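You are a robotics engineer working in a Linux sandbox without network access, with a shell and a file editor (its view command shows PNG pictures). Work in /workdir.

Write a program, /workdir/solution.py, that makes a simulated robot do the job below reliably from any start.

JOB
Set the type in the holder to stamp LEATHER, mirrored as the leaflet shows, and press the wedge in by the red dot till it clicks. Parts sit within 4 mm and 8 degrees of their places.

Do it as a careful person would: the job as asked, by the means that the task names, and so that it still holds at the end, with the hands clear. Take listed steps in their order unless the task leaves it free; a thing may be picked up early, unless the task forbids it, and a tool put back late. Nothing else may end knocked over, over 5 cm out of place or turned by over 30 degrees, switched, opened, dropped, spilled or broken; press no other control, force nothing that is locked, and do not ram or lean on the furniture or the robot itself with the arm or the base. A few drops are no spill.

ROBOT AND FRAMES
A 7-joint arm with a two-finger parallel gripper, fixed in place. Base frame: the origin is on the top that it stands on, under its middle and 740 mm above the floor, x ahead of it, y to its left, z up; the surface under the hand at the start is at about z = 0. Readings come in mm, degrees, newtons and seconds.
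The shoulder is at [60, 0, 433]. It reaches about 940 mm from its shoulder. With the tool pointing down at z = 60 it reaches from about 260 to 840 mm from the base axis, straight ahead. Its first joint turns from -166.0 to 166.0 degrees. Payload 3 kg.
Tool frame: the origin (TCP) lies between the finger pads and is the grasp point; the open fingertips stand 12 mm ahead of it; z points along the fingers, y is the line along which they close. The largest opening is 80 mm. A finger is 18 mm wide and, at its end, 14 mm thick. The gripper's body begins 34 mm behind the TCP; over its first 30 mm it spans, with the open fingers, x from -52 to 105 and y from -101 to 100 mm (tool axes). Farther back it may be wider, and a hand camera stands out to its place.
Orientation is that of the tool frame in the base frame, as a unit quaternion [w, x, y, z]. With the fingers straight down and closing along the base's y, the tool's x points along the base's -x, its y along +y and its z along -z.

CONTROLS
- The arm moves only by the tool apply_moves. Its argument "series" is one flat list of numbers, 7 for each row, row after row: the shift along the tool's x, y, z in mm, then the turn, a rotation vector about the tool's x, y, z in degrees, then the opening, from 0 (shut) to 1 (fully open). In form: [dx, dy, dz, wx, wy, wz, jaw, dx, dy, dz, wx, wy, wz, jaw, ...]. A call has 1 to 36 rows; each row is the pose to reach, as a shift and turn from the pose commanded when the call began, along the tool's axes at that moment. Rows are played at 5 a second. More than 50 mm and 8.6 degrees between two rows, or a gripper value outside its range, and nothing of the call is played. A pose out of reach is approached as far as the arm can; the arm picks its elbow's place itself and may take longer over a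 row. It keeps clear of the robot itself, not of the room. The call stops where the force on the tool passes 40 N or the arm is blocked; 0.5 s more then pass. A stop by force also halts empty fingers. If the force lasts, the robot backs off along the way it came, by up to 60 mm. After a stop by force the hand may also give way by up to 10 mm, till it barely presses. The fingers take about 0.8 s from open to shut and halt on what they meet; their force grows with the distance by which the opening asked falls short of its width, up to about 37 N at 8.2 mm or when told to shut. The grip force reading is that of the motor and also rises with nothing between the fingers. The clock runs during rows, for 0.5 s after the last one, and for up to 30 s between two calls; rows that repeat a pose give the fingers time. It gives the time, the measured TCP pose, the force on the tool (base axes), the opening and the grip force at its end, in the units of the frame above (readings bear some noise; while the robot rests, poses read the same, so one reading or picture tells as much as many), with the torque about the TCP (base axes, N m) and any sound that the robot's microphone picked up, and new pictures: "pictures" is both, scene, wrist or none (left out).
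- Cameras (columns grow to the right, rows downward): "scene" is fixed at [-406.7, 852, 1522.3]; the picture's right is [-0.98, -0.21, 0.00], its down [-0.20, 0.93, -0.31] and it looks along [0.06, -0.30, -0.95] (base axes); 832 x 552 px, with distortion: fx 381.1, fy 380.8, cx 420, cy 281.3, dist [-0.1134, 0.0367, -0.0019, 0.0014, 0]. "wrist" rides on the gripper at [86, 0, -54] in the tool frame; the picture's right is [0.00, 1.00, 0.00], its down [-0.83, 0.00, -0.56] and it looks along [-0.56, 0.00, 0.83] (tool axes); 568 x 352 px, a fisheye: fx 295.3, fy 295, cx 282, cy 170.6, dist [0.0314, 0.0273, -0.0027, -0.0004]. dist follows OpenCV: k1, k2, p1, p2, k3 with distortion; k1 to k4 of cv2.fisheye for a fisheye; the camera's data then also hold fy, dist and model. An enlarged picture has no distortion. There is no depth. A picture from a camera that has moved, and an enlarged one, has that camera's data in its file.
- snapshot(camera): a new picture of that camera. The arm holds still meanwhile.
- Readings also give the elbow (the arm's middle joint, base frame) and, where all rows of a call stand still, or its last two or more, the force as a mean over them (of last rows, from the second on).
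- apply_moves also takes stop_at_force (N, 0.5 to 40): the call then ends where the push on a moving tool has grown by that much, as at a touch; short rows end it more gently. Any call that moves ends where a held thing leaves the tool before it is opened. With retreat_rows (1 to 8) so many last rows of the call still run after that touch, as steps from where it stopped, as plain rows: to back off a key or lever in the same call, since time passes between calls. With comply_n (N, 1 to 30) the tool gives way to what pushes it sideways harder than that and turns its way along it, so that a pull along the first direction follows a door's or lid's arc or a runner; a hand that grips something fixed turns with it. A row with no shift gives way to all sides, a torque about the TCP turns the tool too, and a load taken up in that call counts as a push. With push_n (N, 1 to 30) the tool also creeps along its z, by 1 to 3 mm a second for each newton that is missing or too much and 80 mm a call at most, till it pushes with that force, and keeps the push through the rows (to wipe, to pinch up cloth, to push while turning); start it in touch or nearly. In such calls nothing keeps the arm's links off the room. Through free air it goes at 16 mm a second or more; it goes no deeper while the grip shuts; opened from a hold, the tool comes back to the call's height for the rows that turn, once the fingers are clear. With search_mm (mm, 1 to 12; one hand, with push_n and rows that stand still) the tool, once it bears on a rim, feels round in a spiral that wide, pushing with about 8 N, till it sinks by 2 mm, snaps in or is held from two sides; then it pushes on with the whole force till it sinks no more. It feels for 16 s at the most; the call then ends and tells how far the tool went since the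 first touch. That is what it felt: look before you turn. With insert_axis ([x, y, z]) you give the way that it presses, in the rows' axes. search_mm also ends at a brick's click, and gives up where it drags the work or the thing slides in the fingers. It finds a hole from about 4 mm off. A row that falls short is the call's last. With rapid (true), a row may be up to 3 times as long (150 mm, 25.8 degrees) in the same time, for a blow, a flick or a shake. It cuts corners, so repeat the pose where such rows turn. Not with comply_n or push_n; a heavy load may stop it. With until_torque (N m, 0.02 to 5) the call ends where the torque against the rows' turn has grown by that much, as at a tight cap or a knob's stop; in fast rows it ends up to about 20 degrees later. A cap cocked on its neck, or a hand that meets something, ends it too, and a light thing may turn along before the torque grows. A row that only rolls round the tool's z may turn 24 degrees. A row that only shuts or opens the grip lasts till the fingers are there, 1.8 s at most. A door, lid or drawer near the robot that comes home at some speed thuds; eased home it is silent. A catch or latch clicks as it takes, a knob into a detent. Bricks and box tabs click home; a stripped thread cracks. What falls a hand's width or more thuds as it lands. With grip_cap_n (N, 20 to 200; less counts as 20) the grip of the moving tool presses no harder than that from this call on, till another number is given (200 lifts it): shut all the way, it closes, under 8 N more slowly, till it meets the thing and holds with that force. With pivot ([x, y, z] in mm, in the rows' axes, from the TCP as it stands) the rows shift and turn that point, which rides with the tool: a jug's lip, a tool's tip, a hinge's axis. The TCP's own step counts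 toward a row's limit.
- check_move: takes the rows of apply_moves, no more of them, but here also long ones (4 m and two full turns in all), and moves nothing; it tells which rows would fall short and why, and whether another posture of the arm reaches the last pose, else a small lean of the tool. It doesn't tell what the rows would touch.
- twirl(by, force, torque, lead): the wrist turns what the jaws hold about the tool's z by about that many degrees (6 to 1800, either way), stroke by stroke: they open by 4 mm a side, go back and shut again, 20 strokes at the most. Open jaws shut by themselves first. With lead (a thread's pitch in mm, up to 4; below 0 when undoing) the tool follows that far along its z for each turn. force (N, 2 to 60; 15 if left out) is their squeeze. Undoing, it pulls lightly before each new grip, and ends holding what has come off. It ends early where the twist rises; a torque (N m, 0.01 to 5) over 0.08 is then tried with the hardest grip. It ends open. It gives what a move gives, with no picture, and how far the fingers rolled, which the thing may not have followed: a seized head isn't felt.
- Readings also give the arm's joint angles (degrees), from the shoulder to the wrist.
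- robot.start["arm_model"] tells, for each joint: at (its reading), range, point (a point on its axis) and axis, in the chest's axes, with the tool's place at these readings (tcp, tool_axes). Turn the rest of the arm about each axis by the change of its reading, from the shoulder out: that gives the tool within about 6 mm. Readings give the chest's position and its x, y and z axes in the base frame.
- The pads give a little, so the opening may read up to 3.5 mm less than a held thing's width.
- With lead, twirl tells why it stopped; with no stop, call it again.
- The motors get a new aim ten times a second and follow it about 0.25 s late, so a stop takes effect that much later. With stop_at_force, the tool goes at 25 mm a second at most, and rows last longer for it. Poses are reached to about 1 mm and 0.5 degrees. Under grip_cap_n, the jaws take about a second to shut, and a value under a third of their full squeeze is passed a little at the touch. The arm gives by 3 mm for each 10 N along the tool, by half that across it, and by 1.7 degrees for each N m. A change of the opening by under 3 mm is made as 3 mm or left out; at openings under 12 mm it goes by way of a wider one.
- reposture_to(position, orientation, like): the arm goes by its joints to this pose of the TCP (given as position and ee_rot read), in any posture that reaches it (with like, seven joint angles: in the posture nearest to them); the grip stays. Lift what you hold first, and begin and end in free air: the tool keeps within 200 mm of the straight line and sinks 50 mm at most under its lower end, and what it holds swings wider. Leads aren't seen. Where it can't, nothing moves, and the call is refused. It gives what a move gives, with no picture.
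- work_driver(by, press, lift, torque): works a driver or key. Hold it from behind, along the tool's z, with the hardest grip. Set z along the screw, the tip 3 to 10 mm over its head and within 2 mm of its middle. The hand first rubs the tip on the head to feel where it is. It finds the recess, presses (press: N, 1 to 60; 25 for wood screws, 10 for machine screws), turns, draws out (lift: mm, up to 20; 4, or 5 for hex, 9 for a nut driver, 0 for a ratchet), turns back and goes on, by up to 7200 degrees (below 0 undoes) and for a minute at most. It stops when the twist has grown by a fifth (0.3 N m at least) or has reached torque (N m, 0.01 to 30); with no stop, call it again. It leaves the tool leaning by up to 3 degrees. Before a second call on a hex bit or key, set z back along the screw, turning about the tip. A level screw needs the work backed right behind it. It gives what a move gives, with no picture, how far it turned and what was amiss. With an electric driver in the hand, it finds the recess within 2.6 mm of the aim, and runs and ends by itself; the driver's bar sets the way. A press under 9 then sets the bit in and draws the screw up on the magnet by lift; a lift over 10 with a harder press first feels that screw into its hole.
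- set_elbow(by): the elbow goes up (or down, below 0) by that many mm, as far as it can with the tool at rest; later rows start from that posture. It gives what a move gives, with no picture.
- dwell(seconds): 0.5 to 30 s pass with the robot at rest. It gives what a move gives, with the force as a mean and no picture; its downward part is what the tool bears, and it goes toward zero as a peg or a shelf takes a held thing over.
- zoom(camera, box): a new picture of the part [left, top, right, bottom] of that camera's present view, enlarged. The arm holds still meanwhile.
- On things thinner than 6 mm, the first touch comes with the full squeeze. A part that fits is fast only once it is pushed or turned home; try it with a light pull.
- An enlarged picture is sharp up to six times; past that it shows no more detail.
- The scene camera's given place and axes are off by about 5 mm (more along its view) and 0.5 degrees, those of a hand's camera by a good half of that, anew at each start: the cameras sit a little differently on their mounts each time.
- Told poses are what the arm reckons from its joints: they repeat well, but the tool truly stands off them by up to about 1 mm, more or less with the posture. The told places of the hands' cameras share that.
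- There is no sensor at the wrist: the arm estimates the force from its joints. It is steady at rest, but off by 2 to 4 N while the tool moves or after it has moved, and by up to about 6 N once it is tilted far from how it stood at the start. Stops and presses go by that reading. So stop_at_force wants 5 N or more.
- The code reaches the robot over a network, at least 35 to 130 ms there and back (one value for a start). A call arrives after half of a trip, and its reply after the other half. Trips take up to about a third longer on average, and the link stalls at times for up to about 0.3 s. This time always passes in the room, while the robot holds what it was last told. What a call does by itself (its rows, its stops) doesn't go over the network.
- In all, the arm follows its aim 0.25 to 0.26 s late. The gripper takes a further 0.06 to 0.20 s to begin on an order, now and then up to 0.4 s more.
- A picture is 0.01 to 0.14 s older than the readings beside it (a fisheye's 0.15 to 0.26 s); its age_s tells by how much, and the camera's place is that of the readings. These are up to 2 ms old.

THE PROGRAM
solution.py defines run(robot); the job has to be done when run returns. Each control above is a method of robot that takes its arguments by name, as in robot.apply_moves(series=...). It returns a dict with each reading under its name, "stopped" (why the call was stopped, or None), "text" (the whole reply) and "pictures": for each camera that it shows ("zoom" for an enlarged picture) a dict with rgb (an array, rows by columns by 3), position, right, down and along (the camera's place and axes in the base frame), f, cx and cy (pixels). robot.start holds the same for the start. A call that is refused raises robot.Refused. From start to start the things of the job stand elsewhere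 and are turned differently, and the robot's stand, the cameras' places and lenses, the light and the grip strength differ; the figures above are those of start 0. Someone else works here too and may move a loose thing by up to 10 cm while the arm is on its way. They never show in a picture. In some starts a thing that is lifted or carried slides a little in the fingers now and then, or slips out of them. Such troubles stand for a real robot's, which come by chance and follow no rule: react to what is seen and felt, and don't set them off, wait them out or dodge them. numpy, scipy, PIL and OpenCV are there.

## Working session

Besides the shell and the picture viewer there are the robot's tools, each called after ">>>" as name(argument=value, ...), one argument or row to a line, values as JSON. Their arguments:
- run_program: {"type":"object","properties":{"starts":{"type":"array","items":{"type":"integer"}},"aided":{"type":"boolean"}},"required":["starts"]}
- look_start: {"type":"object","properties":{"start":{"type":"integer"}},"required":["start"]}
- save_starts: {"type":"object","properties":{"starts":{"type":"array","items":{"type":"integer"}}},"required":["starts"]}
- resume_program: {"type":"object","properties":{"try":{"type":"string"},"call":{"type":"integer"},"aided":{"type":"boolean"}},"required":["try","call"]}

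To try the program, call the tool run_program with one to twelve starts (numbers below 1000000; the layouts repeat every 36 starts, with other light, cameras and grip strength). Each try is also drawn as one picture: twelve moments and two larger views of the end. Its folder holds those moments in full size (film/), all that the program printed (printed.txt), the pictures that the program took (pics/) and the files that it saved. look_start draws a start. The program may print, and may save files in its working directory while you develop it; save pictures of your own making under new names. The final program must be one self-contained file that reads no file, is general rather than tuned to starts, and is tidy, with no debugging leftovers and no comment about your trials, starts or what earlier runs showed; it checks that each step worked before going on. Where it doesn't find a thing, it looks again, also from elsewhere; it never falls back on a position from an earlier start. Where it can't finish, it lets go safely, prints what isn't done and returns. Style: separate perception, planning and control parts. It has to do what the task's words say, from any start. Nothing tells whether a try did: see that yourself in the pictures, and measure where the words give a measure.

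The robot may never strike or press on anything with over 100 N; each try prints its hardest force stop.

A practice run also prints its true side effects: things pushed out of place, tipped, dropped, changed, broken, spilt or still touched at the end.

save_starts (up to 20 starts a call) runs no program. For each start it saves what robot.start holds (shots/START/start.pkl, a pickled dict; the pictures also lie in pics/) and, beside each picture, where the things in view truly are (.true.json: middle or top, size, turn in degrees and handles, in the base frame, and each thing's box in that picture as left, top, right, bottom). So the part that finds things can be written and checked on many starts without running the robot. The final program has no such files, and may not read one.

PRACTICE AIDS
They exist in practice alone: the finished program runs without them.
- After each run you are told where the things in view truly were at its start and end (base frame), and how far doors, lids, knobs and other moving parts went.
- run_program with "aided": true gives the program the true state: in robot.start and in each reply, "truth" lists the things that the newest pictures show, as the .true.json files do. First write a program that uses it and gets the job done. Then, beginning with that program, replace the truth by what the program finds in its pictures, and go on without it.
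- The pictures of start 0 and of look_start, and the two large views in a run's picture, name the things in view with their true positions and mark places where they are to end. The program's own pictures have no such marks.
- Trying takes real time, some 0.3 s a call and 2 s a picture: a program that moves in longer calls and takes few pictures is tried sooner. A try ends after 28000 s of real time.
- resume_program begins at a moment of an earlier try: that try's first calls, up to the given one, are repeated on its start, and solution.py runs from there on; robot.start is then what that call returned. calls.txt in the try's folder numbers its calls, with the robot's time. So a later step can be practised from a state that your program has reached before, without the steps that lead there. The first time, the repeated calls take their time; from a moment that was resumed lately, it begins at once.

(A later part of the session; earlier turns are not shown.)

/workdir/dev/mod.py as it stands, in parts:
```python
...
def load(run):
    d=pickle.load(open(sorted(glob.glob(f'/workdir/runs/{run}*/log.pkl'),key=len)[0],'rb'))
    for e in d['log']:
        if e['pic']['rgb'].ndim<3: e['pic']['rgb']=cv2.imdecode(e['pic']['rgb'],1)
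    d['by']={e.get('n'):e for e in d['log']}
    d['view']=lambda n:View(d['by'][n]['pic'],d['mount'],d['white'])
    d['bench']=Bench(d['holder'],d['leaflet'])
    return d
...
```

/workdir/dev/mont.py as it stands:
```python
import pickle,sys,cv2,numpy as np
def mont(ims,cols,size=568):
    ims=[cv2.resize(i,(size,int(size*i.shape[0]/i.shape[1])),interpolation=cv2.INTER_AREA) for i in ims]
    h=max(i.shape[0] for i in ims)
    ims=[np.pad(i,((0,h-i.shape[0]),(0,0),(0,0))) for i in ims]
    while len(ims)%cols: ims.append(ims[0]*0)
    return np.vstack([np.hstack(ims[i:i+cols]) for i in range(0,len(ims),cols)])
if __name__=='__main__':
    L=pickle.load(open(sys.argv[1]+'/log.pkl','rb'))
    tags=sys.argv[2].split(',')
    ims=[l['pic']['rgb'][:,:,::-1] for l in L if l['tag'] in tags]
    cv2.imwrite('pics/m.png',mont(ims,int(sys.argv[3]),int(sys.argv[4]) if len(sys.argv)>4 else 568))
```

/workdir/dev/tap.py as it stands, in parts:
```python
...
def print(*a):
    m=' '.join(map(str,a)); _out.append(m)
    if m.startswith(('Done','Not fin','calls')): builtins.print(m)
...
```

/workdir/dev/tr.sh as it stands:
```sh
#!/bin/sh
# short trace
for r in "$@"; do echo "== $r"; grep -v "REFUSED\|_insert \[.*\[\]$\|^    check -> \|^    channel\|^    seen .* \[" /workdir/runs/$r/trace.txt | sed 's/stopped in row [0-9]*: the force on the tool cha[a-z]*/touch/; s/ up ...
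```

```bash
cd /workdir; W=200 dev/tr.sh 028_start103 | tail -40; cat runs/028_start103/printed.txt | tail; cat dev/t25.py; cat dev/tap.py
```

```text
 scan -> +unrea[245 -14 10]? -unrea
#59 t=77 examine unrea[245 -14 10]?
 scan -> +unrea[241 -14 10]? -unrea
 examine -> +unrea[241 -14 6] up[1 0 0] yaw-178 -unrea
#76 t=107 carry unrea[241 -14 6] up[1 0 0] yaw-178 table tilt -0->-0 cost 15.2 to [ 564.4 -146.2 14.2]
 #89 t=135 _set_down [ 90.6 -89.6 14.5] F [0.1 0.1 1.8] w 17.3 touch []
#91 t=138 examine unrea[ 564 -146 6]?
 scan -> +unrea[ 561 -146 10]?
 examine -> +unrea[ 564 -146 6] up[1 0 0] yaw-10 -unrea
#99 t=145 carry unrea[ 564 -146 6] up[1 0 0] yaw-10 table tilt -35->55 cost 5.2 to [ 530.6 -165.1 20. ]
 #112 t=168 _set_down [ 56.3 -109.2 19.3] F [2.2 2.2 1.3] w 17.3 touch []
#115 t=172 examine unrea[ 519 -161 11]?
 scan -> +L[ 519 -161 12] yaw159
 examine -> +L[ 518 -160 12] yaw160 -L
#124 t=182 carry L[ 518 -160 12] yaw160 LINE tilt -0->-0 cost 2.7 to [525. -56. 46.5]
#145 t=211 carry E[518 35 12] yaw151 table tilt -0->-0 cost 6.3 to [ 489.3 -160.8 16.1]
 #157 t=233 _set_down [ 15.5 -104.9 16.4] F [ 0.8 -0.2 0.1] w 13.0 touch []
#159 t=236 carry E[ 489 -161 12] yaw-0 LINE tilt -0->-0 cost 1.1 to [512.5 -55.9 46.5]
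 scan -> +E[ 489 -161 12] yaw-0
#180 t=262 carry A[704 74 12] yaw-91 LINE tilt -0->-0 cost 2.0 to [499. -55.8 46.5]
 scan -> +wedge[794 155 10]? -wedge
#202 t=290 carry T[ 417 -196 12] yaw68 LINE tilt -0->-0 cost 1.9 to [482.5 -55.7 46.5]
 scan -> +T[ 436 -130 12] yaw73 -T
Trying again: the T is no longer where it was.
#207 t=295 carry T[ 436 -130 12] yaw73 LINE tilt -0->-0 cost 1.9 to [482.5 -55.7 46.5]
#227 t=320 carry H[893 -62 12] yaw52 table tilt 36->36 cost 11.6 to [ 460.7 -171.6 17.3]
 #240 t=343 _set_down [ -13.6 -115.6 17.1] F [ 3.4 -0.8 1.5] w 15.1 touch []
#243 t=347 carry H[ 459 -176 12] yaw-20 LINE tilt -0->-0 cost 1.2 to [468. -55.6 46.5]
 scan -> +H[ 459 -176 12] yaw-20
#264 t=372 carry E[677 -99 11] yaw-85 LINE tilt -0->-0 cost 1.8 to [452.5 -55.6 46.5]
#286 t=401 carry R[ 209 -150 12] yaw32 table tilt -0->-0 cost 7.8 to [ 399.2 -175.2 16.1]
 #300 t=427 _set_down [ -75.3 -120.4 14.8] F [0.7 1.2 0.7] w 14.8 touch []
#302 t=430 carry R[ 399 -175 11] yaw-40 LINE tilt -0->-0 cost 1.2 to [439. -55.5 46.5]
 scan -> +R[ 399 -175 11] yaw-40
 read_line -> [0, 1, 2, 3, 4, 5, 6] of 7
#327 t=461 examine wedge[794 155 10]?
 scan -> +wedge[793 157 10]? -wedge
 examine -> +wedge[794 157 8] up[1 0 0] yaw86 -wedge
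Not finished: the wedge cannot be reached. Left to do: set the wedge, press the wedge home.
calls 336 pics 86 t 473.9 cpu 43 setbacks 2 slips 1 refusals 1
Not finished: the wedge cannot be reached. Left to do: set the wedge, press the wedge home.
calls 336 pics 86 t 473.9 cpu 43 setbacks 2 slips 1 refusals 1
from t24 import *
t0=time.time(); v,w=pl.pull(E,7); print('tilt %.0f'%np.degrees(np.arctan2(v.pose[2,0],-v.pose[2,2])),'yaw %.0f'%heading(-v.pose[:3,0]),v.pose[:3,3],w,v.cost,v.joints,time.time()-t0)


import pickle,time,traceback,sys
np.set_printoptions(suppress=True,precision=1,linewidth=200)
import builtins
_out=[]
def print(*a):
    m=' '.join(map(str,a)); _out.append(m)
    if m.startswith(('Done','Not fin','calls')): builtins.print(m)
class Tap:
    def __init__(s,robot):
        s._r=robot; s.start=robot.start; s.Refused=robot.Refused; s.log=[]; s.last=robot.start; s.n=0
    def __getattr__(s,n):
        def f(**k):
            s.n+=1
            try: r=getattr(s._r,n)(**k)
            except s.Refused as e:
                print('     #%d REFUSED'%s.n,n,str(e)[:200],np.array(s.last['joint angles']),np.array(k.get('like',0)),np.array(k.get('position',0))); raise
            if 'position' in r: s.last=r
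            fr=[x.name for x in traceback.extract_stack()[:-1]]
            for c,p in (r.get('pictures') or {}).items():
                tr=r.get('truth') or []; tr=tr if isinstance(tr,list) else tr['things']
                p=dict(p); 
                s.log.append(dict(tag='/'.join(x for x in fr[-5:] if x not in('zoom','look','close_view','run','_step','<module>')),n=s.n,cam=c,pic=p,pos=s.last['position'],rot=s.last['ee_rot'],j=s.last['joint angles'],w=s.last['gripper_width'],truth=tr))
            if n in('apply_moves','reposture_to') and (r['stopped'] or 'heard' in r['text'] or 'reach' in r['text'] or ('_insert' in fr[-4:] and 'stop_at_force' in k) or 'press_wedge' in fr[-4:] or 'pull' in fr[-3:]):
                H=JOB.bench.holder if JOB.bench.holder is not None else np.eye(4)
                print('     #%d t=%.0f'%(s.n,r['t']),fr[-3],carry(inverse(H),r['position']),'F',np.array(r['ft_force'])@H[:3,:3],'w',r['gripper_width'],(r['stopped'] or '')[:44],[l[:70] for l in r['text'].splitlines() if l.startswith('heard') or 'reach' in l])
            return r
        return f
def desc(p):
    if not isinstance(p,Part): return str(p)
    return '%s%s%s'%(p.name[:5]+'~'*p.doubtful,p.centre.round().astype(int),(' up%s yaw%.0f'%(p.up.astype(int),heading(p.pose[:3,0 if p.upright else 2]))+(' lean%.0f'%np.degrees(np.arccos(min(1,p.pose[2,:3]@p.up))) if p.pose[2,:3]@p.up<.999 else '')) if p.measured else '?')
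def trace(cls,name,before=None,after=None):
    old=getattr(cls,name)
    def w(self,*a,**k):
        if before: print('#%d t=%.0f'%(TAP.n,TAP.last['t']),name,before(self,*a,**k))
        r=old(self,*a,**k)
        if after:
            m=after(self,r,*a)
            if m: print('   ',name,'->',m)
        return r
    setattr(cls,name,w)
_seen=set()
def news(self,r,*a):
    global _seen
    now=set(self.bench.loose); m=' '.join('+'+desc(p).replace(' up[0 0 1]','') for p in now-_seen)+' '+' '.join('-'+p.name[:5] for p in _seen-now); _seen=now
    return m.strip()
tl=lambda T:np.degrees(np.arctan2(T[2,0],-T[2,2]))
trace(Handler,'carry',lambda s,p,t:'%s %s tilt %.0f->%.0f cost %.1f to %s'%(desc(p),'LINE' if t.into_line else 'table',tl(t.pick.pose),tl(t.put.pose),t.cost,t.put.pose[:3,3]))
trace(Handler,'press_wedge',lambda s:'')
trace(Scout,'scan',None,news)
def truth_near(p):
    ts=[t for t in TAP.log[-1]['truth'] if 'centre' in t]
    if not ts: return ''
    t=min(ts,key=lambda t:np.linalg.norm(np.array(t['centre'])-p.centre))
    return ' TRUE '+str({k:v for k,v in t.items() if k not in('box','handles')})
trace(Scout,'examine',lambda s,p:desc(p),lambda s,r,p:news(s,r)+truth_near(p))
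trace(Scout,'search',lambda s,n:n)
trace(Scout,'look_over',lambda s,p,side=0:p)
trace(Scout,'check',None,lambda s,r,p:(_seen.discard(p),_seen.add(r),_seen.discard(r),'%s moved %s'%(desc(r),r.centre-p.centre))[-1])
trace(Scout,'read_line',None,lambda s,r:'%s of %d'%(sorted(r),len(s.bench.line)))
trace(Handler,'pull',lambda s,p,v,w:'%s tilt %.0f way %s'%(desc(p),tl(v.pose),w))
trace(Handler,'unload',lambda s:'')
trace(Scout,'calibrate',None,lambda s,r:'holder %s %.1f leaflet %s %.0f mount %s t=%.0f'%(s.bench.holder[:2,3],heading(s.bench.holder[:3,0]),carry(s.bench.leaflet,(0,96.5,0))[:2],heading(s.bench.leaflet[:3,0]),to_vector(s.arm.mount),TAP.last['t']))
trace(Scout,'face',None,lambda s,r,*a:'' if r else 'NO VIEW')
_ar=as_read; _co=channel_offset
def as_read(view,expected,bench):
    r=_ar(view,expected,bench)
    if 'insert' in sys._getframe(1).f_code.co_name: print('    seen',expected.name,None if r is None else to_vector(inverse(expected.pose)@r.pose)[[0,1,5]])
    return r
def channel_offset(*a):
    r=_co(*a); print('    channel',r and round(r,2)); return r
_run=run; _Job=Job
def Job(robot):
    global JOB
    JOB=_Job(robot); return JOB
def run(robot):
    global TAP
    TAP=Tap(robot); t0=time.process_time(); _seen.clear(); _out.clear()
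    try: _run(TAP)
    finally:
        print('calls',TAP.n,'pics',len(TAP.log),'t',TAP.last['t'],'cpu %.0f'%(time.process_time()-t0),'setbacks',sum(m.startswith('Trying') for m in _out),'slips',sum('slipped' in m for m in _out),'refusals',sum('REFUSED' in m for m in _out))
        open('trace.txt','w').write('\n'.join(_out)+'\n')
        for e in TAP.log: e['pic']['rgb']=cv2.imencode('.png',e['pic']['rgb'])[1]
        pickle.dump(dict(log=TAP.log,mount=JOB.arm.mount,white=JOB.arm.white,holder=JOB.bench.holder,leaflet=JOB.bench.leaflet),open('log.pkl','wb'))
```

```bash
cd /workdir; cat runs/028_start108/printed.txt; W=170 dev/tr.sh 028_start108 | wc -l;  W=170 dev/tr.sh 028_start108 | head -150
```

```text
Done: the line is set for LEATHER, mirrored, and the wedge has clicked.
calls 753 pics 178 t 1338.8 cpu 243 setbacks 8 slips 0 refusals 15
154
== 028_start108
 calibrate -> holder [245. 25.2] -89.9 leaflet [480.7 100.9] -95 mount [-1.3 1.6 1.9 0. 0.2 -0.2] t=41
#24 t=41 look_over [214.5 315.1 0. ]
 scan -> +T[236 171 12] yaw-124 +L[280 299 12] yaw44 +unrea[ 11 630 10]? +E[190 270 11] yaw-145 +R[130 344 12] yaw13 +F[225 276 12] yaw-93
#33 t=46 look_over [215. 25.1 0. ]
 scan -> +P[ 296 -155 11] yaw-85 +unrea[ 235 -245 10]? +K[ 225 -225 12] yaw-96 +A[ 297 -210 12] yaw-144 +wedge[ 245 -282 10]?
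#47 t=54 look_over [ 215.5 -264.9 0. ]
 scan -> +H[ 226 -363 12] yaw14 +E[ 364 -141 12] yaw171 +wedge[ 245 -265 10]? -wedge -unrea
#53 t=63 carry L[280 299 12] yaw44 LINE tilt -0->-0 cost 8.1 to [249. -24.8 50.2]
#78 t=96 carry E[ 364 -141 12] yaw171 table tilt 20->20 cost 17.0 to [318.9 267.2 17. ]
 #94 t=127 _set_down [-242.1 74.3 17.3] F [ 1.4 -2.1 2.1] w 13.0 touch []
#96 t=130 carry E[320 265 11] yaw20 LINE tilt -0->-0 cost 8.1 to [249. -12.3 50.2]
 scan -> +E[320 265 11] yaw20
 read_line -> [0] of 1
 scan -> +E[249 -15 36] yaw-89 +L[244 -26 44] yaw-90 +wedge[ 246 -266 10]? -wedge
#126 t=167 carry L[244 -26 44] yaw-90 table tilt -0->-0 cost 5.9 to [319.6 265.3 28. ]
Trying again: the L does not lie as it did.
 read_line -> [0] of 1
 scan -> +wedge[ 246 -266 10]? -L -wedge
#138 t=184 carry E[249 -15 36] yaw-89 table tilt -0->-0 cost 19.1 to [315.9 266.7 24.9]
 #156 t=212 _set_down [-241.9 71.9 24. ] F [-1. -1.6 0.5] w 17.2 touch []
 read_line -> [0] of 1
 scan -> +E[320 265 11] yaw-20 +wedge[ 246 -265 10]? -wedge
#162 t=220 carry E[320 265 11] yaw-20 LINE tilt -0->-0 cost 8.1 to [249. -12.3 50.2]
#188 t=255 carry A[ 297 -210 12] yaw-144 LINE tilt -0->-0 cost 8.9 to [248.9 1.2 50.2]
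 scan -> -wedge
#211 t=288 carry T[236 171 12] yaw-124 table tilt -0->-0 cost 16.0 to [304.5 310.3 19.9]
 #223 t=308 _set_down [-284.9 59.8 19.2] F [-0.6 1.1 1.4] w 13.9 touch []
#225 t=311 carry T[305 310 11] yaw-100 LINE tilt -0->-0 cost 9.1 to [248.9 17.7 50.2]
 scan -> +T[305 310 11] yaw-100
#247 t=341 carry H[ 226 -363 12] yaw14 LINE tilt -0->-0 cost 8.7 to [248.9 32.2 50.2]
 scan -> +wedge[ 246 -266 10]?
#270 t=379 carry E[190 270 11] yaw-145 LINE tilt -0->-0 cost 10.4 to [248.9 47.7 50.2]
#291 t=412 carry R[130 344 12] yaw13 LINE tilt -0->-0 cost 8.6 to [248.8 61.2 50.2]
 read_line -> [0, 1, 2, 3, 4, 5, 6] of 7
 scan -> +wedge[ 246 -265 10]? -wedge
#316 t=444 examine wedge[ 246 -265 10]?
 scan -> +wedge[ 244 -266 10]? -wedge
 examine -> +wedge[ 246 -265 8] up[1 0 0] yaw-151 -wedge
#330 t=470 carry wedge[ 246 -265 8] up[1 0 0] yaw-151 table tilt -35->55 cost 5.9 to [ 240.5 -338.4 20. ]
 #343 t=503 _set_down [363.6 -4.8 20.1] F [ 0.6 -2.9 1.5] w 17.2 touch []
#346 t=507 examine wedge[ 231 -335 10]?
 scan -> +wedge[ 234 -335 10]?
 examine -> +wedge[ 231 -334 10] yaw161 -wedge
#353 t=515 carry wedge[ 231 -334 10] yaw161 LINE tilt -0->-0 cost 8.6 to [248.8 76.2 50.2]
 seen wedge None
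 read_line -> [0, 1, 2, 3, 4, 5, 6, 7] of 7
#377 t=547 press_wedge 
 #378 t=549 press_wedge [ 0.2 19. 174.8] F [-0.5 -1.6 -0.4] w 0.0 []
 #381 t=556 press_wedge [-53. 5.9 68.8] F [-0.4 -1. 0.2] w 0.0 []
 #382 t=561 press_wedge [-53.6 7.3 58.9] F [-0.9 -0.4 4.3] w 0.0 touch []
 #383 t=562 press_wedge [-53.6 5.7 67.2] F [-0. -0.1 -3.5] w 0.0 []
 #384 t=568 press_wedge [-53.6 7.5 58.8] F [-1.2 0.3 6.8] w 0.0 touch []
 #385 t=569 press_wedge [-53.4 13. 97.1] F [ 0.3 -1.7 -0.4] w 0.0 []
Trying again: the wedge did not click.
#385 t=569 examine wedge[245 75 34]?
 scan -> +wedge[245 79 34]?
 examine -> +wedge[244 77 34] yaw91 -wedge
#409 t=632 carry wedge[244 77 34] yaw91 table tilt -0->-0 cost 20.0 to [ 226.8 -336.2 25.1]
 #427 t=672 _set_down [361.6 -19. 24.3] F [ 0.4 -1.4 3.3] w 17.4 touch []
 read_line -> [0, 1, 2, 3, 4, 5, 6] of 7
 scan -> +wedge[ 231 -335 10]?
 read_line -> [0, 1, 2, 3, 4, 5, 6] of 7
#438 t=684 examine wedge[ 231 -335 10]?
 scan -> +wedge[ 233 -334 10]? -wedge
 examine -> +wedge[ 231 -334 10] yaw20 -wedge
#449 t=702 carry wedge[ 231 -334 10] yaw20 LINE tilt -0->-0 cost 8.5 to [248.8 76.2 50.2]
#471 t=736 press_wedge 
 #472 t=738 press_wedge [-51.5 10.1 89.5] F [ 0.8 -1.7 -1.4] w 0.0 []
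 #474 t=741 press_wedge [-53. 5.2 68.4] F [ 1. -1.1 2.5] w 0.0 []
 #475 t=746 press_wedge [-53.7 7.5 58.8] F [-1.4 0.7 6.2] w 0.0 touch []
 #476 t=747 press_wedge [-53.2 5.4 67. ] F [-2.1 -2.1 -1.3] w 0.0 []
 #477 t=753 press_wedge [-53.7 6.9 59. ] F [-0.5 1.6 4.2] w 0.0 touch []
 #478 t=754 press_wedge [-53.6 12.2 96.6] F [ 0.7 -1.5 -0.8] w 0.0 []
Trying again: the wedge did not click.
#478 t=754 examine wedge[245 75 34]?
 scan -> +wedge[245 79 34]?
 examine -> +wedge[244 77 34] yaw91 -wedge
#502 t=814 carry wedge[244 77 34] yaw91 table tilt 20->20 cost 20.0 to [309.4 314.3 27.8]
 #514 t=844 _set_down [-288.9 64.7 26.8] F [ 0.9 -1. 2.4] w 17.2 touch []
 read_line -> [0, 1, 2, 3, 4, 5, 6] of 7
 scan -> +wedge[303 311 10]?
 read_line -> [0, 1, 2, 3, 4, 5, 6] of 7
 scan -> +wedge[303 311 10]? -wedge
#525 t=856 examine wedge[303 311 10]?
 scan -> +wedge[304 310 10]? -wedge
 examine -> +wedge[303 309 11] yaw40 -wedge
#532 t=866 carry wedge[303 309 11] yaw40 LINE tilt -0->-0 cost 8.5 to [248.8 76.2 50.2]
#551 t=893 press_wedge 
 #552 t=895 press_wedge [-51.7 10.8 89.3] F [-0.9 -0.3 -0.5] w 0.0 []
 #554 t=898 press_wedge [-53. 5.4 68.5] F [ 0.7 -0.5 2.7] w 0.0 []
 #555 t=902 press_wedge [-53.2 5.8 62.4] F [-1.1 -4.4 2.9] w 0.0 touch []
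 #556 t=903 press_wedge [-53.3 5.6 67.6] F [-0.9 -1.4 -1.3] w 0.0 []
 #557 t=907 press_wedge [-53.6 6. 62.5] F [-0.2 -1.1 3.5] w 0.0 touch []
 #558 t=908 press_wedge [-52.9 13.5 97.9] F [ 2.1 -2.2 1.5] w 0.0 []
Trying again: the wedge did not click.
#558 t=908 examine wedge[245 75 34]?
 scan -> +wedge[248 78 34]?
 examine -> +wedge[247 78 37] yaw-17 lean27 -wedge
#579 t=957 carry wedge[247 78 37] yaw-17 lean27 table tilt -0->8 cost 8.6 to [ 232.1 -336.3 26.3]
Trying again: the wedge does not lie as it did.
 read_line -> [0, 1, 2, 3, 4, 5, 6, 7] of 7
 scan -> +wedge[260 77 43]? -wedge
#588 t=987 examine wedge[260 77 43]?
 scan -> -wedge
 read_line -> [0, 1, 2, 3, 4, 5, 6, 7] of 8
#600 t=1011 press_wedge 
 #601 t=1013 press_wedge [ 0. 19.2 174.5] F [-1.3 -1.5 -0.1] w 0.0 []
 #605 t=1020 press_wedge [-54. 5.6 68.4] F [ 1.5 -0.9 1.6] w 0.0 []
 #606 t=1024 press_wedge [-53.7 5.3 62.6] F [ 0.3 -0.8 4.9] w 0.0 touch []
 #607 t=1025 press_wedge [-53.7 5.3 68.4] F [ 0.2 1.3 -0.6] w 0.0 []
 #608 t=1029 press_wedge [-53.7 4.7 62.3] F [ 0.5 -2.1 4.7] w 0.0 touch []
 #609 t=1030 press_wedge [-53.4 12.4 98.3] F [-1.4 -1.2 -1.7] w 0.0 []
Trying again: the wedge did not click.
#609 t=1030 examine wedge[245 75 34]?
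 scan -> +wedge[246 83 34]?
 #629 t=1064 _swing [-61.8 2.2 112.1] F [ 0.3 -1.2 1.7] w 0.0 ['out of reach, approached as far as the arm can: row 2 (row 2: the arm ']
 examine -> +wedge[247 77 37] yaw-14 lean26 -wedge
#640 t=1098 carry wedge[247 77 37] yaw-14 lean26 table tilt -0->-7 cost 9.0 to [ 230.9 -332.4 31.2]
Trying again: the wedge does not lie as it did.
 read_line -> [0, 1, 2, 3, 4, 5, 6, 7] of 7
 scan -> -wedge
 read_line -> [0, 1, 2, 3, 4, 5, 6, 7] of 8
#653 t=1133 press_wedge 
 #654 t=1135 press_wedge [ 0. 19. 174.3] F [ 0.1 0.2 -0.4] w 0.0 []
 #657 t=1141 press_wedge [-53.3 5.7 68.7] F [ 0.6 -2.3 -0.3] w 0.0 []
 #658 t=1144 press_wedge [-53.4 5.3 62.8] F [ 0.1 -1. 3. ] w 0.0 touch []
 #659 t=1145 press_wedge [-53.2 5.3 68.1] F [-0. -1.7 -0.9] w 0.0 []
 #660 t=1150 press_wedge [-53.1 4.7 62.4] F [ 0.8 -1. 4.9] w 0.0 touch []
 #661 t=1151 press_wedge [-53.4 12.3 97.7] F [-2.2 -1.8 -0.2] w 0.0 []
Trying again: the wedge did not click.
#661 t=1151 examine wedge[245 75 34]?
 scan -> +wedge[245 79 34]?
 #686 t=1223 _swing [-65.6 -1.3 129.5] F [ 1.2 -2.5 2.3] w 0.0 ['out of reach, approached as far as the arm can: row 1 (row 1: the arm ']
 examine -> +wedge~[247 77 37] yaw-9 lean28 -wedge
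#689 t=1226 carry wedge~[247 77 37] yaw-9 lean28 table tilt -0->5 cost 4.6 to [ 231.9 -336.1 31.3]
 #702 t=1260 _set_down [361.5 -13.5 30.3] F [ 1.8 -1.4 2.1] w 16.9 touch []
 read_line -> [0, 1, 2, 3, 4, 5, 6] of 7
 scan -> +wedge[ 231 -335 10]?
 read_line -> [0, 1, 2, 3, 4, 5, 6] of 7
#713 t=1271 examine wedge[ 231 -335 10]?
 scan -> +wedge[ 228 -332 10]? -wedge
 examine -> +wedge[ 230 -334 10] yaw141 -wedge
#721 t=1286 carry wedge[ 230 -334 10] yaw141 LINE tilt -0->-0 cost 8.6 to [248.8 76.2 50.2]
#742 t=1316 press_wedge 
 #743 t=1318 press_wedge [-51.4 10.5 89.6] F [-0.8 0.2 -0.9] w 0.0 []
 #745 t=1321 press_wedge [-53.4 5.8 68.1] F [-0.7 -2.4 1.3] w 0.0 []
 #746 t=1326 press_wedge [-53.4 6.9 59. ] F [-0.4 0. 6.1] w 0.0 touch []
 #747 t=1327 press_wedge [-53.5 6.2 67.2] F [ 0.4 -0.6 -0.7] w 0.0 []
 #748 t=1332 press_wedge [-53.3 7.1 57.9] F [-0.1 -0.9 3.9] w 0.0 touch ['heard: snap']
```

```bash
cd /workdir; ls runs/028_start108; grep -n "press_wedge\|_insert" runs/028_start108/trace.txt | cut -c1-200 | sed -n 25,110p
```

```text
calls.txt
film
film.png
log.pkl
pics
printed.txt
solution.py
trace.txt
116:     #368 t=536 _insert [-51.5   4.2  62.9] F [-0.2 -0.3  1.2] w 17.2  []
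117:     #369 t=539 _insert [-51.4   3.6  48.5] F [-2.2 -3.4  5.9] w 17.2  []
120:#377 t=547 press_wedge 
121:     #378 t=549 press_wedge [  0.2  19.  174.8] F [-0.5 -1.6 -0.4] w 0.0  []
122:     #381 t=556 press_wedge [-53.    5.9  68.8] F [-0.4 -1.   0.2] w 0.0  []
123:     #382 t=561 press_wedge [-53.6   7.3  58.9] F [-0.9 -0.4  4.3] w 0.0 stopped in row 24: the force on the tool cha []
124:     #383 t=562 press_wedge [-53.6   5.7  67.2] F [-0.  -0.1 -3.5] w 0.0  []
125:     #384 t=568 press_wedge [-53.6   7.5  58.8] F [-1.2  0.3  6.8] w 0.0 stopped in row 25: the force on the tool cha []
126:     #385 t=569 press_wedge [-53.4  13.   97.1] F [ 0.3 -1.7 -0.4] w 0.0  []
146:     #466 t=730 _insert [-52.    4.1  63.7] F [-0.1 -0.9  2.3] w 17.2  []
147:     #467 t=732 _insert [-51.8   3.7  51.9] F [2.  0.4 1. ] w 17.2 stopped in row 10: the force on the tool cha []
149:#471 t=736 press_wedge 
150:     #472 t=738 press_wedge [-51.5  10.1  89.5] F [ 0.8 -1.7 -1.4] w 0.0  []
151:     #474 t=741 press_wedge [-53.    5.2  68.4] F [ 1.  -1.1  2.5] w 0.0  []
152:     #475 t=746 press_wedge [-53.7   7.5  58.8] F [-1.4  0.7  6.2] w 0.0 stopped in row 24: the force on the tool cha []
153:     #476 t=747 press_wedge [-53.2   5.4  67. ] F [-2.1 -2.1 -1.3] w 0.0  []
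154:     #477 t=753 press_wedge [-53.7   6.9  59. ] F [-0.5  1.6  4.2] w 0.0 stopped in row 25: the force on the tool cha []
155:     #478 t=754 press_wedge [-53.6  12.2  96.6] F [ 0.7 -1.5 -0.8] w 0.0  []
174:     #546 t=887 _insert [-52.    3.6  63.2] F [ 2.1 -0.6  0.4] w 17.2  []
175:     #547 t=890 _insert [-52.4   3.1  52.1] F [ 0.5 -1.6  0. ] w 17.2 stopped in row 9: the force on the tool chan []
177:#551 t=893 press_wedge 
178:     #552 t=895 press_wedge [-51.7  10.8  89.3] F [-0.9 -0.3 -0.5] w 0.0  []
179:     #554 t=898 press_wedge [-53.    5.4  68.5] F [ 0.7 -0.5  2.7] w 0.0  []
180:     #555 t=902 press_wedge [-53.2   5.8  62.4] F [-1.1 -4.4  2.9] w 0.0 stopped in row 17: the force on the tool cha []
181:     #556 t=903 press_wedge [-53.3   5.6  67.6] F [-0.9 -1.4 -1.3] w 0.0  []
182:     #557 t=907 press_wedge [-53.6   6.   62.5] F [-0.2 -1.1  3.5] w 0.0 stopped in row 19: the force on the tool cha []
183:     #558 t=908 press_wedge [-52.9  13.5  97.9] F [ 2.1 -2.2  1.5] w 0.0  []
195:#600 t=1011 press_wedge 
196:     #601 t=1013 press_wedge [  0.   19.2 174.5] F [-1.3 -1.5 -0.1] w 0.0  []
197:     #605 t=1020 press_wedge [-54.    5.6  68.4] F [ 1.5 -0.9  1.6] w 0.0  []
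198:     #606 t=1024 press_wedge [-53.7   5.3  62.6] F [ 0.3 -0.8  4.9] w 0.0 stopped in row 16: the force on the tool cha []
199:     #607 t=1025 press_wedge [-53.7   5.3  68.4] F [ 0.2  1.3 -0.6] w 0.0  []
200:     #608 t=1029 press_wedge [-53.7   4.7  62.3] F [ 0.5 -2.1  4.7] w 0.0 stopped in row 19: the force on the tool cha []
201:     #609 t=1030 press_wedge [-53.4  12.4  98.3] F [-1.4 -1.2 -1.7] w 0.0  []
216:#653 t=1133 press_wedge 
217:     #654 t=1135 press_wedge [  0.   19.  174.3] F [ 0.1  0.2 -0.4] w 0.0  []
218:     #657 t=1141 press_wedge [-53.3   5.7  68.7] F [ 0.6 -2.3 -0.3] w 0.0  []
219:     #658 t=1144 press_wedge [-53.4   5.3  62.8] F [ 0.1 -1.   3. ] w 0.0 stopped in row 16: the force on the tool cha []
220:     #659 t=1145 press_wedge [-53.2   5.3  68.1] F [-0.  -1.7 -0.9] w 0.0  []
221:     #660 t=1150 press_wedge [-53.1   4.7  62.4] F [ 0.8 -1.   4.9] w 0.0 stopped in row 19: the force on the tool cha []
222:     #661 t=1151 press_wedge [-53.4  12.3  97.7] F [-2.2 -1.8 -0.2] w 0.0  []
242:     #737 t=1310 _insert [-51.8   4.1  63.4] F [ 0.6 -1.6  1.3] w 17.2  []
243:     #738 t=1312 _insert [-52.1   3.5  52.1] F [-1.4 -1.3  0.2] w 17.2 stopped in row 9: the force on the tool chan []
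245:#742 t=1316 press_wedge 
246:     #743 t=1318 press_wedge [-51.4  10.5  89.6] F [-0.8  0.2 -0.9] w 0.0  []
247:     #745 t=1321 press_wedge [-53.4   5.8  68.1] F [-0.7 -2.4  1.3] w 0.0  []
248:     #746 t=1326 press_wedge [-53.4   6.9  59. ] F [-0.4  0.   6.1] w 0.0 stopped in row 23: the force on the tool cha []
249:     #747 t=1327 press_wedge [-53.5   6.2  67.2] F [ 0.4 -0.6 -0.7] w 0.0  []
250:     #748 t=1332 press_wedge [-53.3   7.1  57.9] F [-0.1 -0.9  3.9] w 0.0 stopped in row 25: the force on the tool cha ['heard: snap']
251:     #749 t=1334 press_wedge [-53.   12.5  97.5] F [ 1.4 -0.8 -1.1] w 0.0  []
```

```bash
cd /workdir; sed -n 378,388p runs/028_start108/calls.txt | cut -c1-400; grep -h "press_wedge" runs/028_start11[2-5]/trace.txt | cut -c1-200; cat dev/v.py
```

```text
378 573.0 s reposture_to
379 574.1 s dwell
380 574.1 s snapshot
381 574.2 s zoom
382 577.4 s reposture_to
383 578.5 s dwell
384 578.5 s zoom
385 582.5 s reposture_to
386 586.4 s reposture_to
387 587.5 s dwell
388 587.5 s zoom
#279 t=405 press_wedge 
     #280 t=406 press_wedge [-51.5   0.8  85.1] F [ 0.4  0.8 -2.6] w 0.0  []
     #282 t=413 press_wedge [-53.3   0.3  64.5] F [ 1.   1.1 -0.8] w 0.0  []
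     #283 t=418 press_wedge [-53.1   0.2  57.4] F [ 1.1  1.1 -0.8] w 0.0 stopped in row 21: the force on the tool cha ['heard: snap']
     #284 t=419 press_wedge [-53.8   0.2  95.1] F [ 0.5  0.2 -1.8] w 0.0  []
#485 t=766 press_wedge 
     #486 t=769 press_wedge [  0.   18.9 175. ] F [-0.5  1.3 -1.3] w 0.0  []
     #488 t=773 press_wedge [-53.3   0.3  65. ] F [ 0.2 -0.9  1. ] w 0.0  []
     #489 t=778 press_wedge [-53.3   0.3  57.6] F [ 0.9 -0.4  1.4] w 0.0 stopped in row 21: the force on the tool cha ['heard: snap']
     #490 t=778 press_wedge [-53.8   0.3  94.3] F [ 0.5  0.1 -0.1] w 0.0  []
#427 t=640 press_wedge 
     #428 t=642 press_wedge [-53.5   0.3  85.5] F [ 1.6  1.4 -0.2] w 0.0  []
     #430 t=645 press_wedge [-53.7   0.3  64.9] F [0.9 1.2 0.6] w 0.0  []
     #431 t=650 press_wedge [-53.7   0.6  57.1] F [-0.7  0.3  1.8] w 0.0 stopped in row 21: the force on the tool cha ['heard: snap']
     #432 t=650 press_wedge [-54.2   0.1  94.4] F [ 2.   0.6 -0.8] w 0.0  []
#293 t=451 press_wedge 
     #294 t=453 press_wedge [-52.2  -0.4  85.6] F [-0.4  0.6 -2.7] w 0.0  []
     #296 t=456 press_wedge [-53.2   0.   65. ] F [-0.4  0.7  0.5] w 0.0  []
     #297 t=460 press_wedge [-53.5   0.   57.3] F [-2.   0.4  1.8] w 0.0 stopped in row 21: the force on the tool cha ['heard: snap']
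     #298 t=462 press_wedge [-53.8   0.3  94.7] F [-1.3  0.9 -1.5] w 0.0  []
from mod import *
# usage: v.py run cols size n|a-b ...
d=load(sys.argv[1]); ims=[]
for a in sys.argv[4:]:
    lo,hi=(a.split('-')*2)[:2]
    for e in d['log']:
        if int(lo)<=e['n']<=int(hi):
            im=e['pic']['rgb'].copy(); cv2.putText(im,'%d %s'%(e['n'],e['tag'][-28:]),(5,28),0,0.9,(255,255,0),2); ims.append(im)
print(len(ims)); show(ims,int(sys.argv[2]),int(sys.argv[3]))
```

```bash
cd /workdir/dev; python3 -c "
from mod import *
d=load('028_start108')
for e in d['log']:
    if 360<=e['n']<=410 or 548<=e['n']<=580: print(e['n'],e['cam'],e['tag'])
"; cat mod.py
```

```text
366 zoom carry/_deliver/_insert/_sight_insertion
373 zoom carry/_deliver/_insert
376 zoom _insert/review_holder/w/read_line
377 wrist _insert/review_holder/w/scan
388 wrist w/examine/w/scan
389 zoom _clear_away/w/examine
392 zoom _clear_away/w/examine
396 zoom _clear_away/w/examine
401 zoom _clear_away/w/examine
405 zoom _clear_away/w/examine
409 zoom _clear_away/w/examine
551 zoom carry/_deliver/_insert
561 wrist w/examine/w/scan
562 zoom _clear_away/w/examine
565 zoom _clear_away/w/examine
570 zoom _clear_away/w/examine
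575 zoom _clear_away/w/examine
579 zoom _clear_away/w/examine
import glob,sys,pickle,time,json
sys.path.insert(0,'/workdir/dev')
from mont import mont
exec(compile(''.join(open(f).read() for f in sorted(glob.glob('/workdir/src/*.py'))),'/workdir/pics/all.py','exec'))
open('/workdir/pics/all.py','w').write(''.join(open(f).read() for f in sorted(glob.glob('/workdir/src/*.py'))))
np.set_printoptions(suppress=True,precision=2,linewidth=200)
def start(s): return pickle.load(open(f'/workdir/shots/{s}/start.pkl','rb'))
def things(s):
    th={}
    for c in ('scene','wrist'):
        for t in json.load(open(f'/workdir/shots/{s}/pics/000_{c}.true.json'))['things']: th[(t['name'],tuple(t['centre']))]=t
    return list(th.values())
def xyy(T): return np.array([T[0,3],T[1,3],heading(T[:3,0])])
def show(ims,cols,size): cv2.imwrite('/workdir/pics/m.png',mont([np.ascontiguousarray(i[...,::-1]) for i in ims],cols,size))

def load(run):
    d=pickle.load(open(sorted(glob.glob(f'/workdir/runs/{run}*/log.pkl'),key=len)[0],'rb'))
    for e in d['log']:
        if e['pic']['rgb'].ndim<3: e['pic']['rgb']=cv2.imdecode(e['pic']['rgb'],1)
    d['by']={e.get('n'):e for e in d['log']}
    d['view']=lambda n:View(d['by'][n]['pic'],d['mount'],d['white'])
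    d['bench']=Bench(d['holder'],d['leaflet'])
    return d
def overlay(v,parts):
    im=v.rgb.copy()
    for p,col in zip(parts,[(0,255,0),(0,255,255),(255,0,255)]*9):
        if p is None: continue
        P=p.outline; H=ConvexHull(P); px=v.project(carry(p.pose,P))
        for k,nb in enumerate(H.neighbors):
            for j,m in enumerate(nb):
                if H.equations[k,:3]@H.equations[m,:3]<.99:
                    a,b=np.delete(H.simplices[k],j); cv2.line(im,tuple(map(int,px[a])),tuple(map(int,px[b])),col,1,cv2.LINE_AA)
        cv2.circle(im,tuple(map(int,v.project(carry(p.pose,(0,0,p.size[2]))))),5,col,2)
    return im
```

```bash
cd /workdir/dev; python3 v.py 028_start108 4 400 366 373 389-401 551 562-575
```

```text
11
```

View /workdir/pics/m.png

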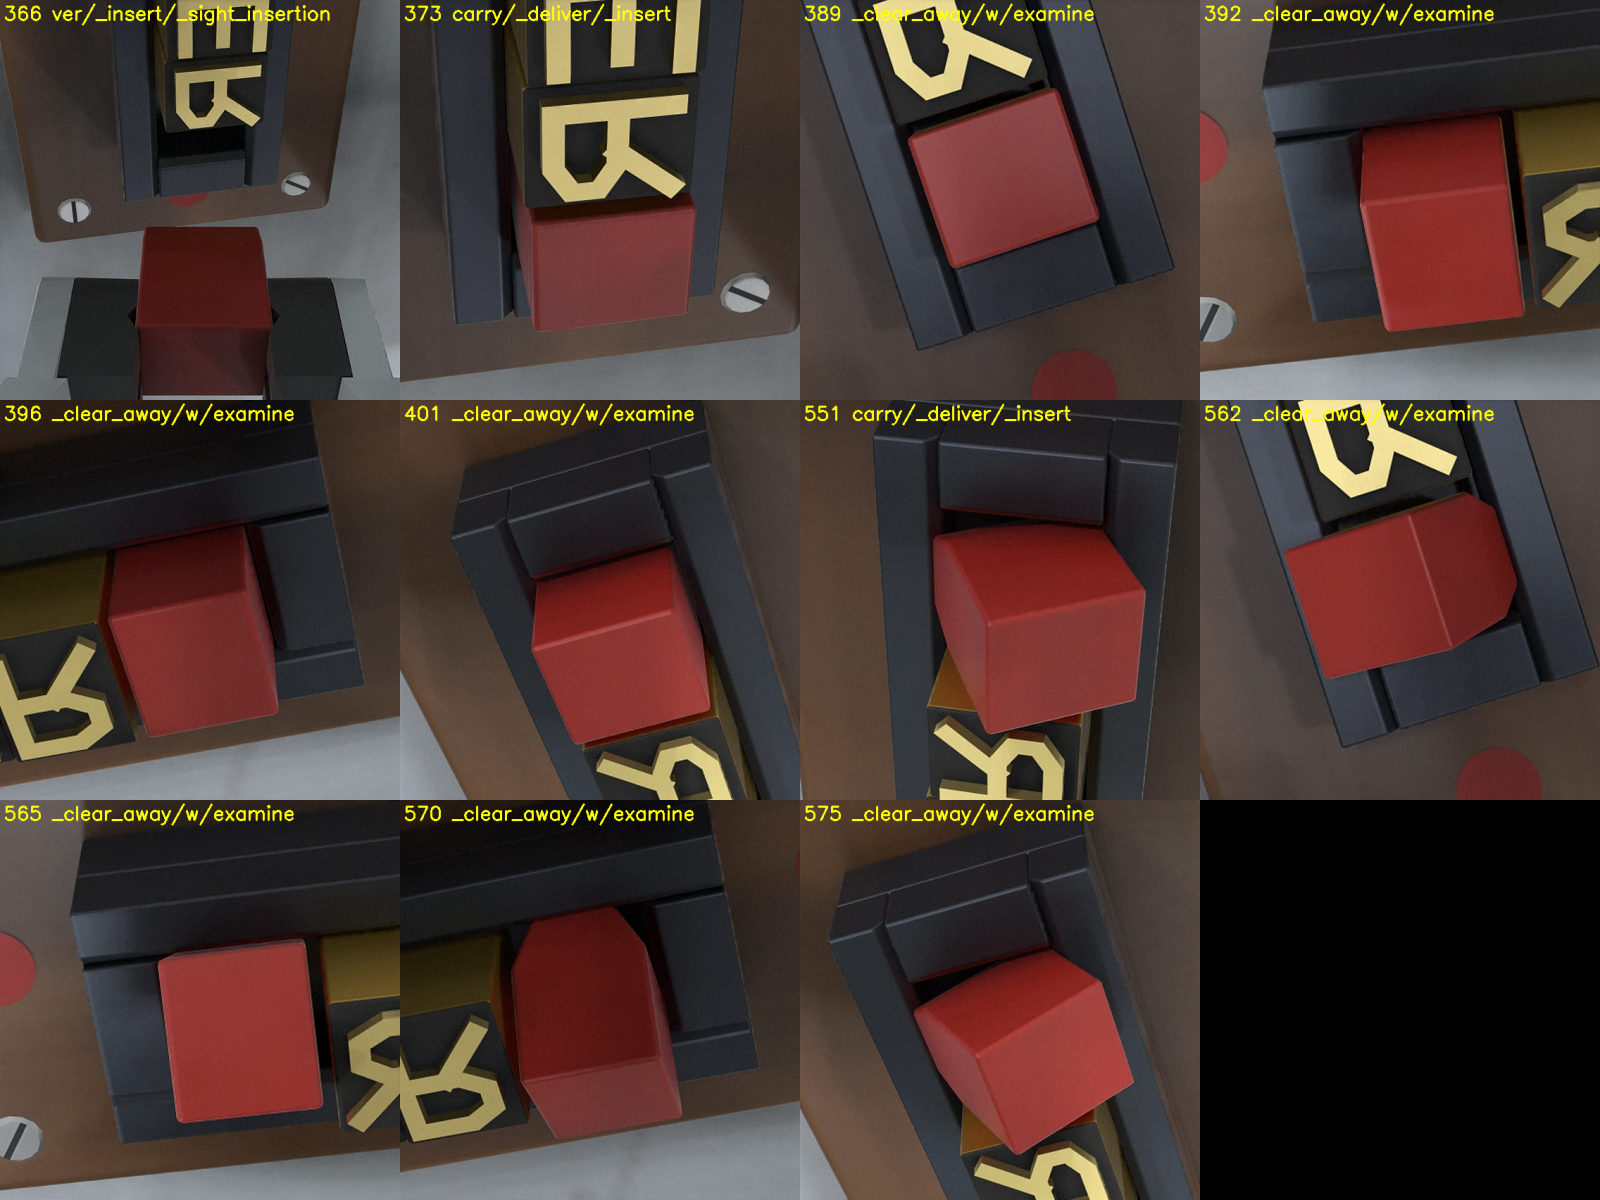

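```bash
cd /workdir; grep "_insert\|LINE\|seen\|channel" runs/028_start108/trace.txt | sed 's/stopped in row \([0-9]*\): the force on the tool[ a-z]*/touch\1/; s/  */ /g' | cut -c1-130 | head -90; grep -l "" runs/02[78]*/trace.txt | while read f; do echo $f $(grep LINE $f | sed 's/.* to //' | awk '{print $NF}' | tr -d ']' | sort -u | tr '\n' ' '); done
```

```text
#53 t=63 carry L[280 299 12] up[0 0 1] yaw44 LINE tilt -0->-0 cost 8.1 to [249. -24.8 50.2]
 seen L [-0.3 -0. 0. ]
 channel 0.08
 #71 t=87 _insert [45.9 3.7 63. ] F [ 0.5 -1.2 0.5] w 17.2 []
 #72 t=89 _insert [45.5 3.4 48. ] F [ 1.5 -0.6 0.8] w 17.2 []
 #74 t=93 _insert [51.4 3.4 48.8] F [-1.1 -1.6 -0.2] w 17.2 touch9[]
 seen L [ 0.7 -0.2 0. ]
#96 t=130 carry E[320 265 11] up[0 0 1] yaw20 LINE tilt -0->-0 cost 8.1 to [249. -12.3 50.2]
 seen E [ 0.7 -1. 0. ]
 channel -0.05
 #112 t=152 _insert [32.9 4.9 62.9] F [ 0.4 -1.2 1.7] w 17.2 []
 #113 t=154 _insert [33.2 3.5 47.8] F [ 0.4 -5.2 4.7] w 17.2 []
 #115 t=157 _insert [37.3 3.5 48.4] F [-0.4 -1.3 1.7] w 17.2 touch8[]
 seen E [-2.2 2.3 -3. ]
#162 t=220 carry E[320 265 11] up[0 0 1] yaw-20 LINE tilt -0->-0 cost 8.1 to [249. -12.3 50.2]
 seen E [-0.8 -0.3 0. ]
 channel 0.02
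 #181 t=246 _insert [32.9 4.7 62.7] F [ 0.1 -2.1 1.4] w 17.2 []
 #182 t=249 _insert [33.5 3.5 48. ] F [0.8 0.2 3.8] w 17.2 touch11[]
 #184 t=252 _insert [36.5 3.4 48.9] F [-0.5 -0.3 0.9] w 17.2 touch7[]
 seen E [-0.7 -0.5 0. ]
#188 t=255 carry A[ 297 -210 12] up[0 0 1] yaw-144 LINE tilt -0->-0 cost 8.9 to [248.9 1.2 50.2]
 seen A [0. 0.2 0. ]
 channel 0.11
 #204 t=278 _insert [18.7 3.8 63.1] F [ 1.6 -0.7 2.1] w 17.4 []
 #205 t=282 _insert [19.3 3.2 47.8] F [-0.9 -1.4 2.5] w 17.4 touch11[]
 #207 t=285 _insert [25.1 3.5 48.6] F [-3.2 -2.1 2.2] w 17.4 touch8[]
 seen A [ 0.2 -0.3 -1. ]
#225 t=311 carry T[305 310 11] up[0 0 1] yaw-100 LINE tilt -0->-0 cost 9.1 to [248.9 17.7 50.2]
 seen T [ 0.8 -0.8 0. ]
 channel -0.28
 #240 t=331 _insert [ 1.8 4.2 63.6] F [-0.3 -0.3 0.9] w 17.2 []
 #241 t=334 _insert [ 1.9 3.3 48. ] F [0.1 0.6 2.3] w 17.2 touch11[]
 #243 t=337 _insert [ 6.8 3.6 48.6] F [-2.6 -0.1 0.4] w 17.2 touch8[]
 seen T [-0.8 -0.5 0. ]
#247 t=341 carry H[ 226 -363 12] up[0 0 1] yaw14 LINE tilt -0->-0 cost 8.7 to [248.9 32.2 50.2]
 seen H [0.7 0. 0. ]
 channel 0.36
 #263 t=369 _insert [-11.7 3.5 63.5] F [ 1.1 -1.5 0.2] w 17.2 []
 #264 t=372 _insert [-11.5 3.4 47.8] F [-0.2 -2.2 1.2] w 17.2 touch11[]
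 #266 t=376 _insert [-5.9 3.5 48.6] F [-3.2 -2. -0.5] w 17.2 touch9[]
 seen H [-0.5 0. 1. ]
#270 t=379 carry E[190 270 11] up[0 0 1] yaw-145 LINE tilt -0->-0 cost 10.4 to [248.9 47.7 50.2]
 seen E [0.2 0.2 1. ]
 channel 0.45
 #284 t=402 _insert [-27.6 3.9 63.8] F [0. 0.4 1.9] w 17.2 []
 #285 t=405 _insert [-28.1 3.5 47.8] F [-0.2 -1.2 3.7] w 17.2 []
 #287 t=408 _insert [-22. 3.6 48.9] F [-3.6 -0.4 0.4] w 17.2 touch9[]
 seen E [-0.5 -0.8 1. ]
#291 t=412 carry R[130 344 12] up[0 0 1] yaw13 LINE tilt -0->-0 cost 8.6 to [248.8 61.2 50.2]
 seen R [0. 0. 0.]
 channel 0.45
 #305 t=431 _insert [-41.3 4.1 63.1] F [-0.2 -1.9 1.4] w 17.2 []
 #306 t=433 _insert [-41.6 3.4 47.9] F [ 0.4 -2. 1. ] w 17.2 []
 #308 t=437 _insert [-35.3 3.8 48.8] F [-1.3 -1.4 -2.1] w 17.2 touch9[]
 seen R [0. 0. 1.]
#353 t=515 carry wedge[ 231 -334 10] up[0 0 1] yaw161 LINE tilt -0->-0 cost 8.6 to [248.8 76.2 50.2]
 seen wedge [-1.6 0. -3.5]
 channel -0.15
 #368 t=536 _insert [-51.5 4.2 62.9] F [-0.2 -0.3 1.2] w 17.2 []
 #369 t=539 _insert [-51.4 3.6 48.5] F [-2.2 -3.4 5.9] w 17.2 []
 seen wedge None
#449 t=702 carry wedge[ 231 -334 10] up[0 0 1] yaw20 LINE tilt -0->-0 cost 8.5 to [248.8 76.2 50.2]
 seen wedge [ 0.3 0.2 -2.4]
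 channel 0.31
 #466 t=730 _insert [-52. 4.1 63.7] F [-0.1 -0.9 2.3] w 17.2 []
 #467 t=732 _insert [-51.8 3.7 51.9] F [2. 0.4 1. ] w 17.2 touch10[]
 seen wedge [-0.4 -0.9 1. ]
#532 t=866 carry wedge[303 309 11] up[0 0 1] yaw40 LINE tilt -0->-0 cost 8.5 to [248.8 76.2 50.2]
 seen wedge [-0.1 0. 4.5]
 channel 0.34
 #546 t=887 _insert [-52. 3.6 63.2] F [ 2.1 -0.6 0.4] w 17.2 []
 #547 t=890 _insert [-52.4 3.1 52.1] F [ 0.5 -1.6 0. ] w 17.2 touch9[]
 seen wedge [-0.6 1.5 1. ]
#721 t=1286 carry wedge[ 230 -334 10] up[0 0 1] yaw141 LINE tilt -0->-0 cost 8.6 to [248.8 76.2 50.2]
 seen wedge [ 0.3 0.2 -2.4]
 channel 0.33
 #737 t=1310 _insert [-51.8 4.1 63.4] F [ 0.6 -1.6 1.3] w 17.2 []
 #738 t=1312 _insert [-52.1 3.5 52.1] F [-1.4 -1.3 0.2] w 17.2 touch9[]
 seen wedge [1.8 0.9 6.2]
runs/027_start100/trace.txt 46.5
runs/027_start101/trace.txt 46.5
runs/027_start102/trace.txt 46.5
runs/027_start103/trace.txt 46.5
runs/027_start104/trace.txt 46.5
runs/027_start105/trace.txt 46.5
runs/027_start106/trace.txt 46.5
runs/027_start107/trace.txt 46.5
runs/027_start108/trace.txt 50.2
runs/027_start109/trace.txt 46.5
runs/027_start110/trace.txt 46.5
runs/027_start111/trace.txt 46.5
runs/028_start103/trace.txt 46.5
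runs/028_start108/trace.txt 50.2
runs/028_start112/trace.txt 46.5
runs/028_start113/trace.txt 46.5
runs/028_start114/trace.txt 46.5
runs/028_start115/trace.txt 46.5
runs/028_start116/trace.txt 46.5
runs/028_start117/trace.txt 46.5
runs/028_start118/trace.txt 46.5
runs/028_start119/trace.txt 46.5
runs/028_start120/trace.txt 46.5
runs/028_start121/trace.txt 46.5
```

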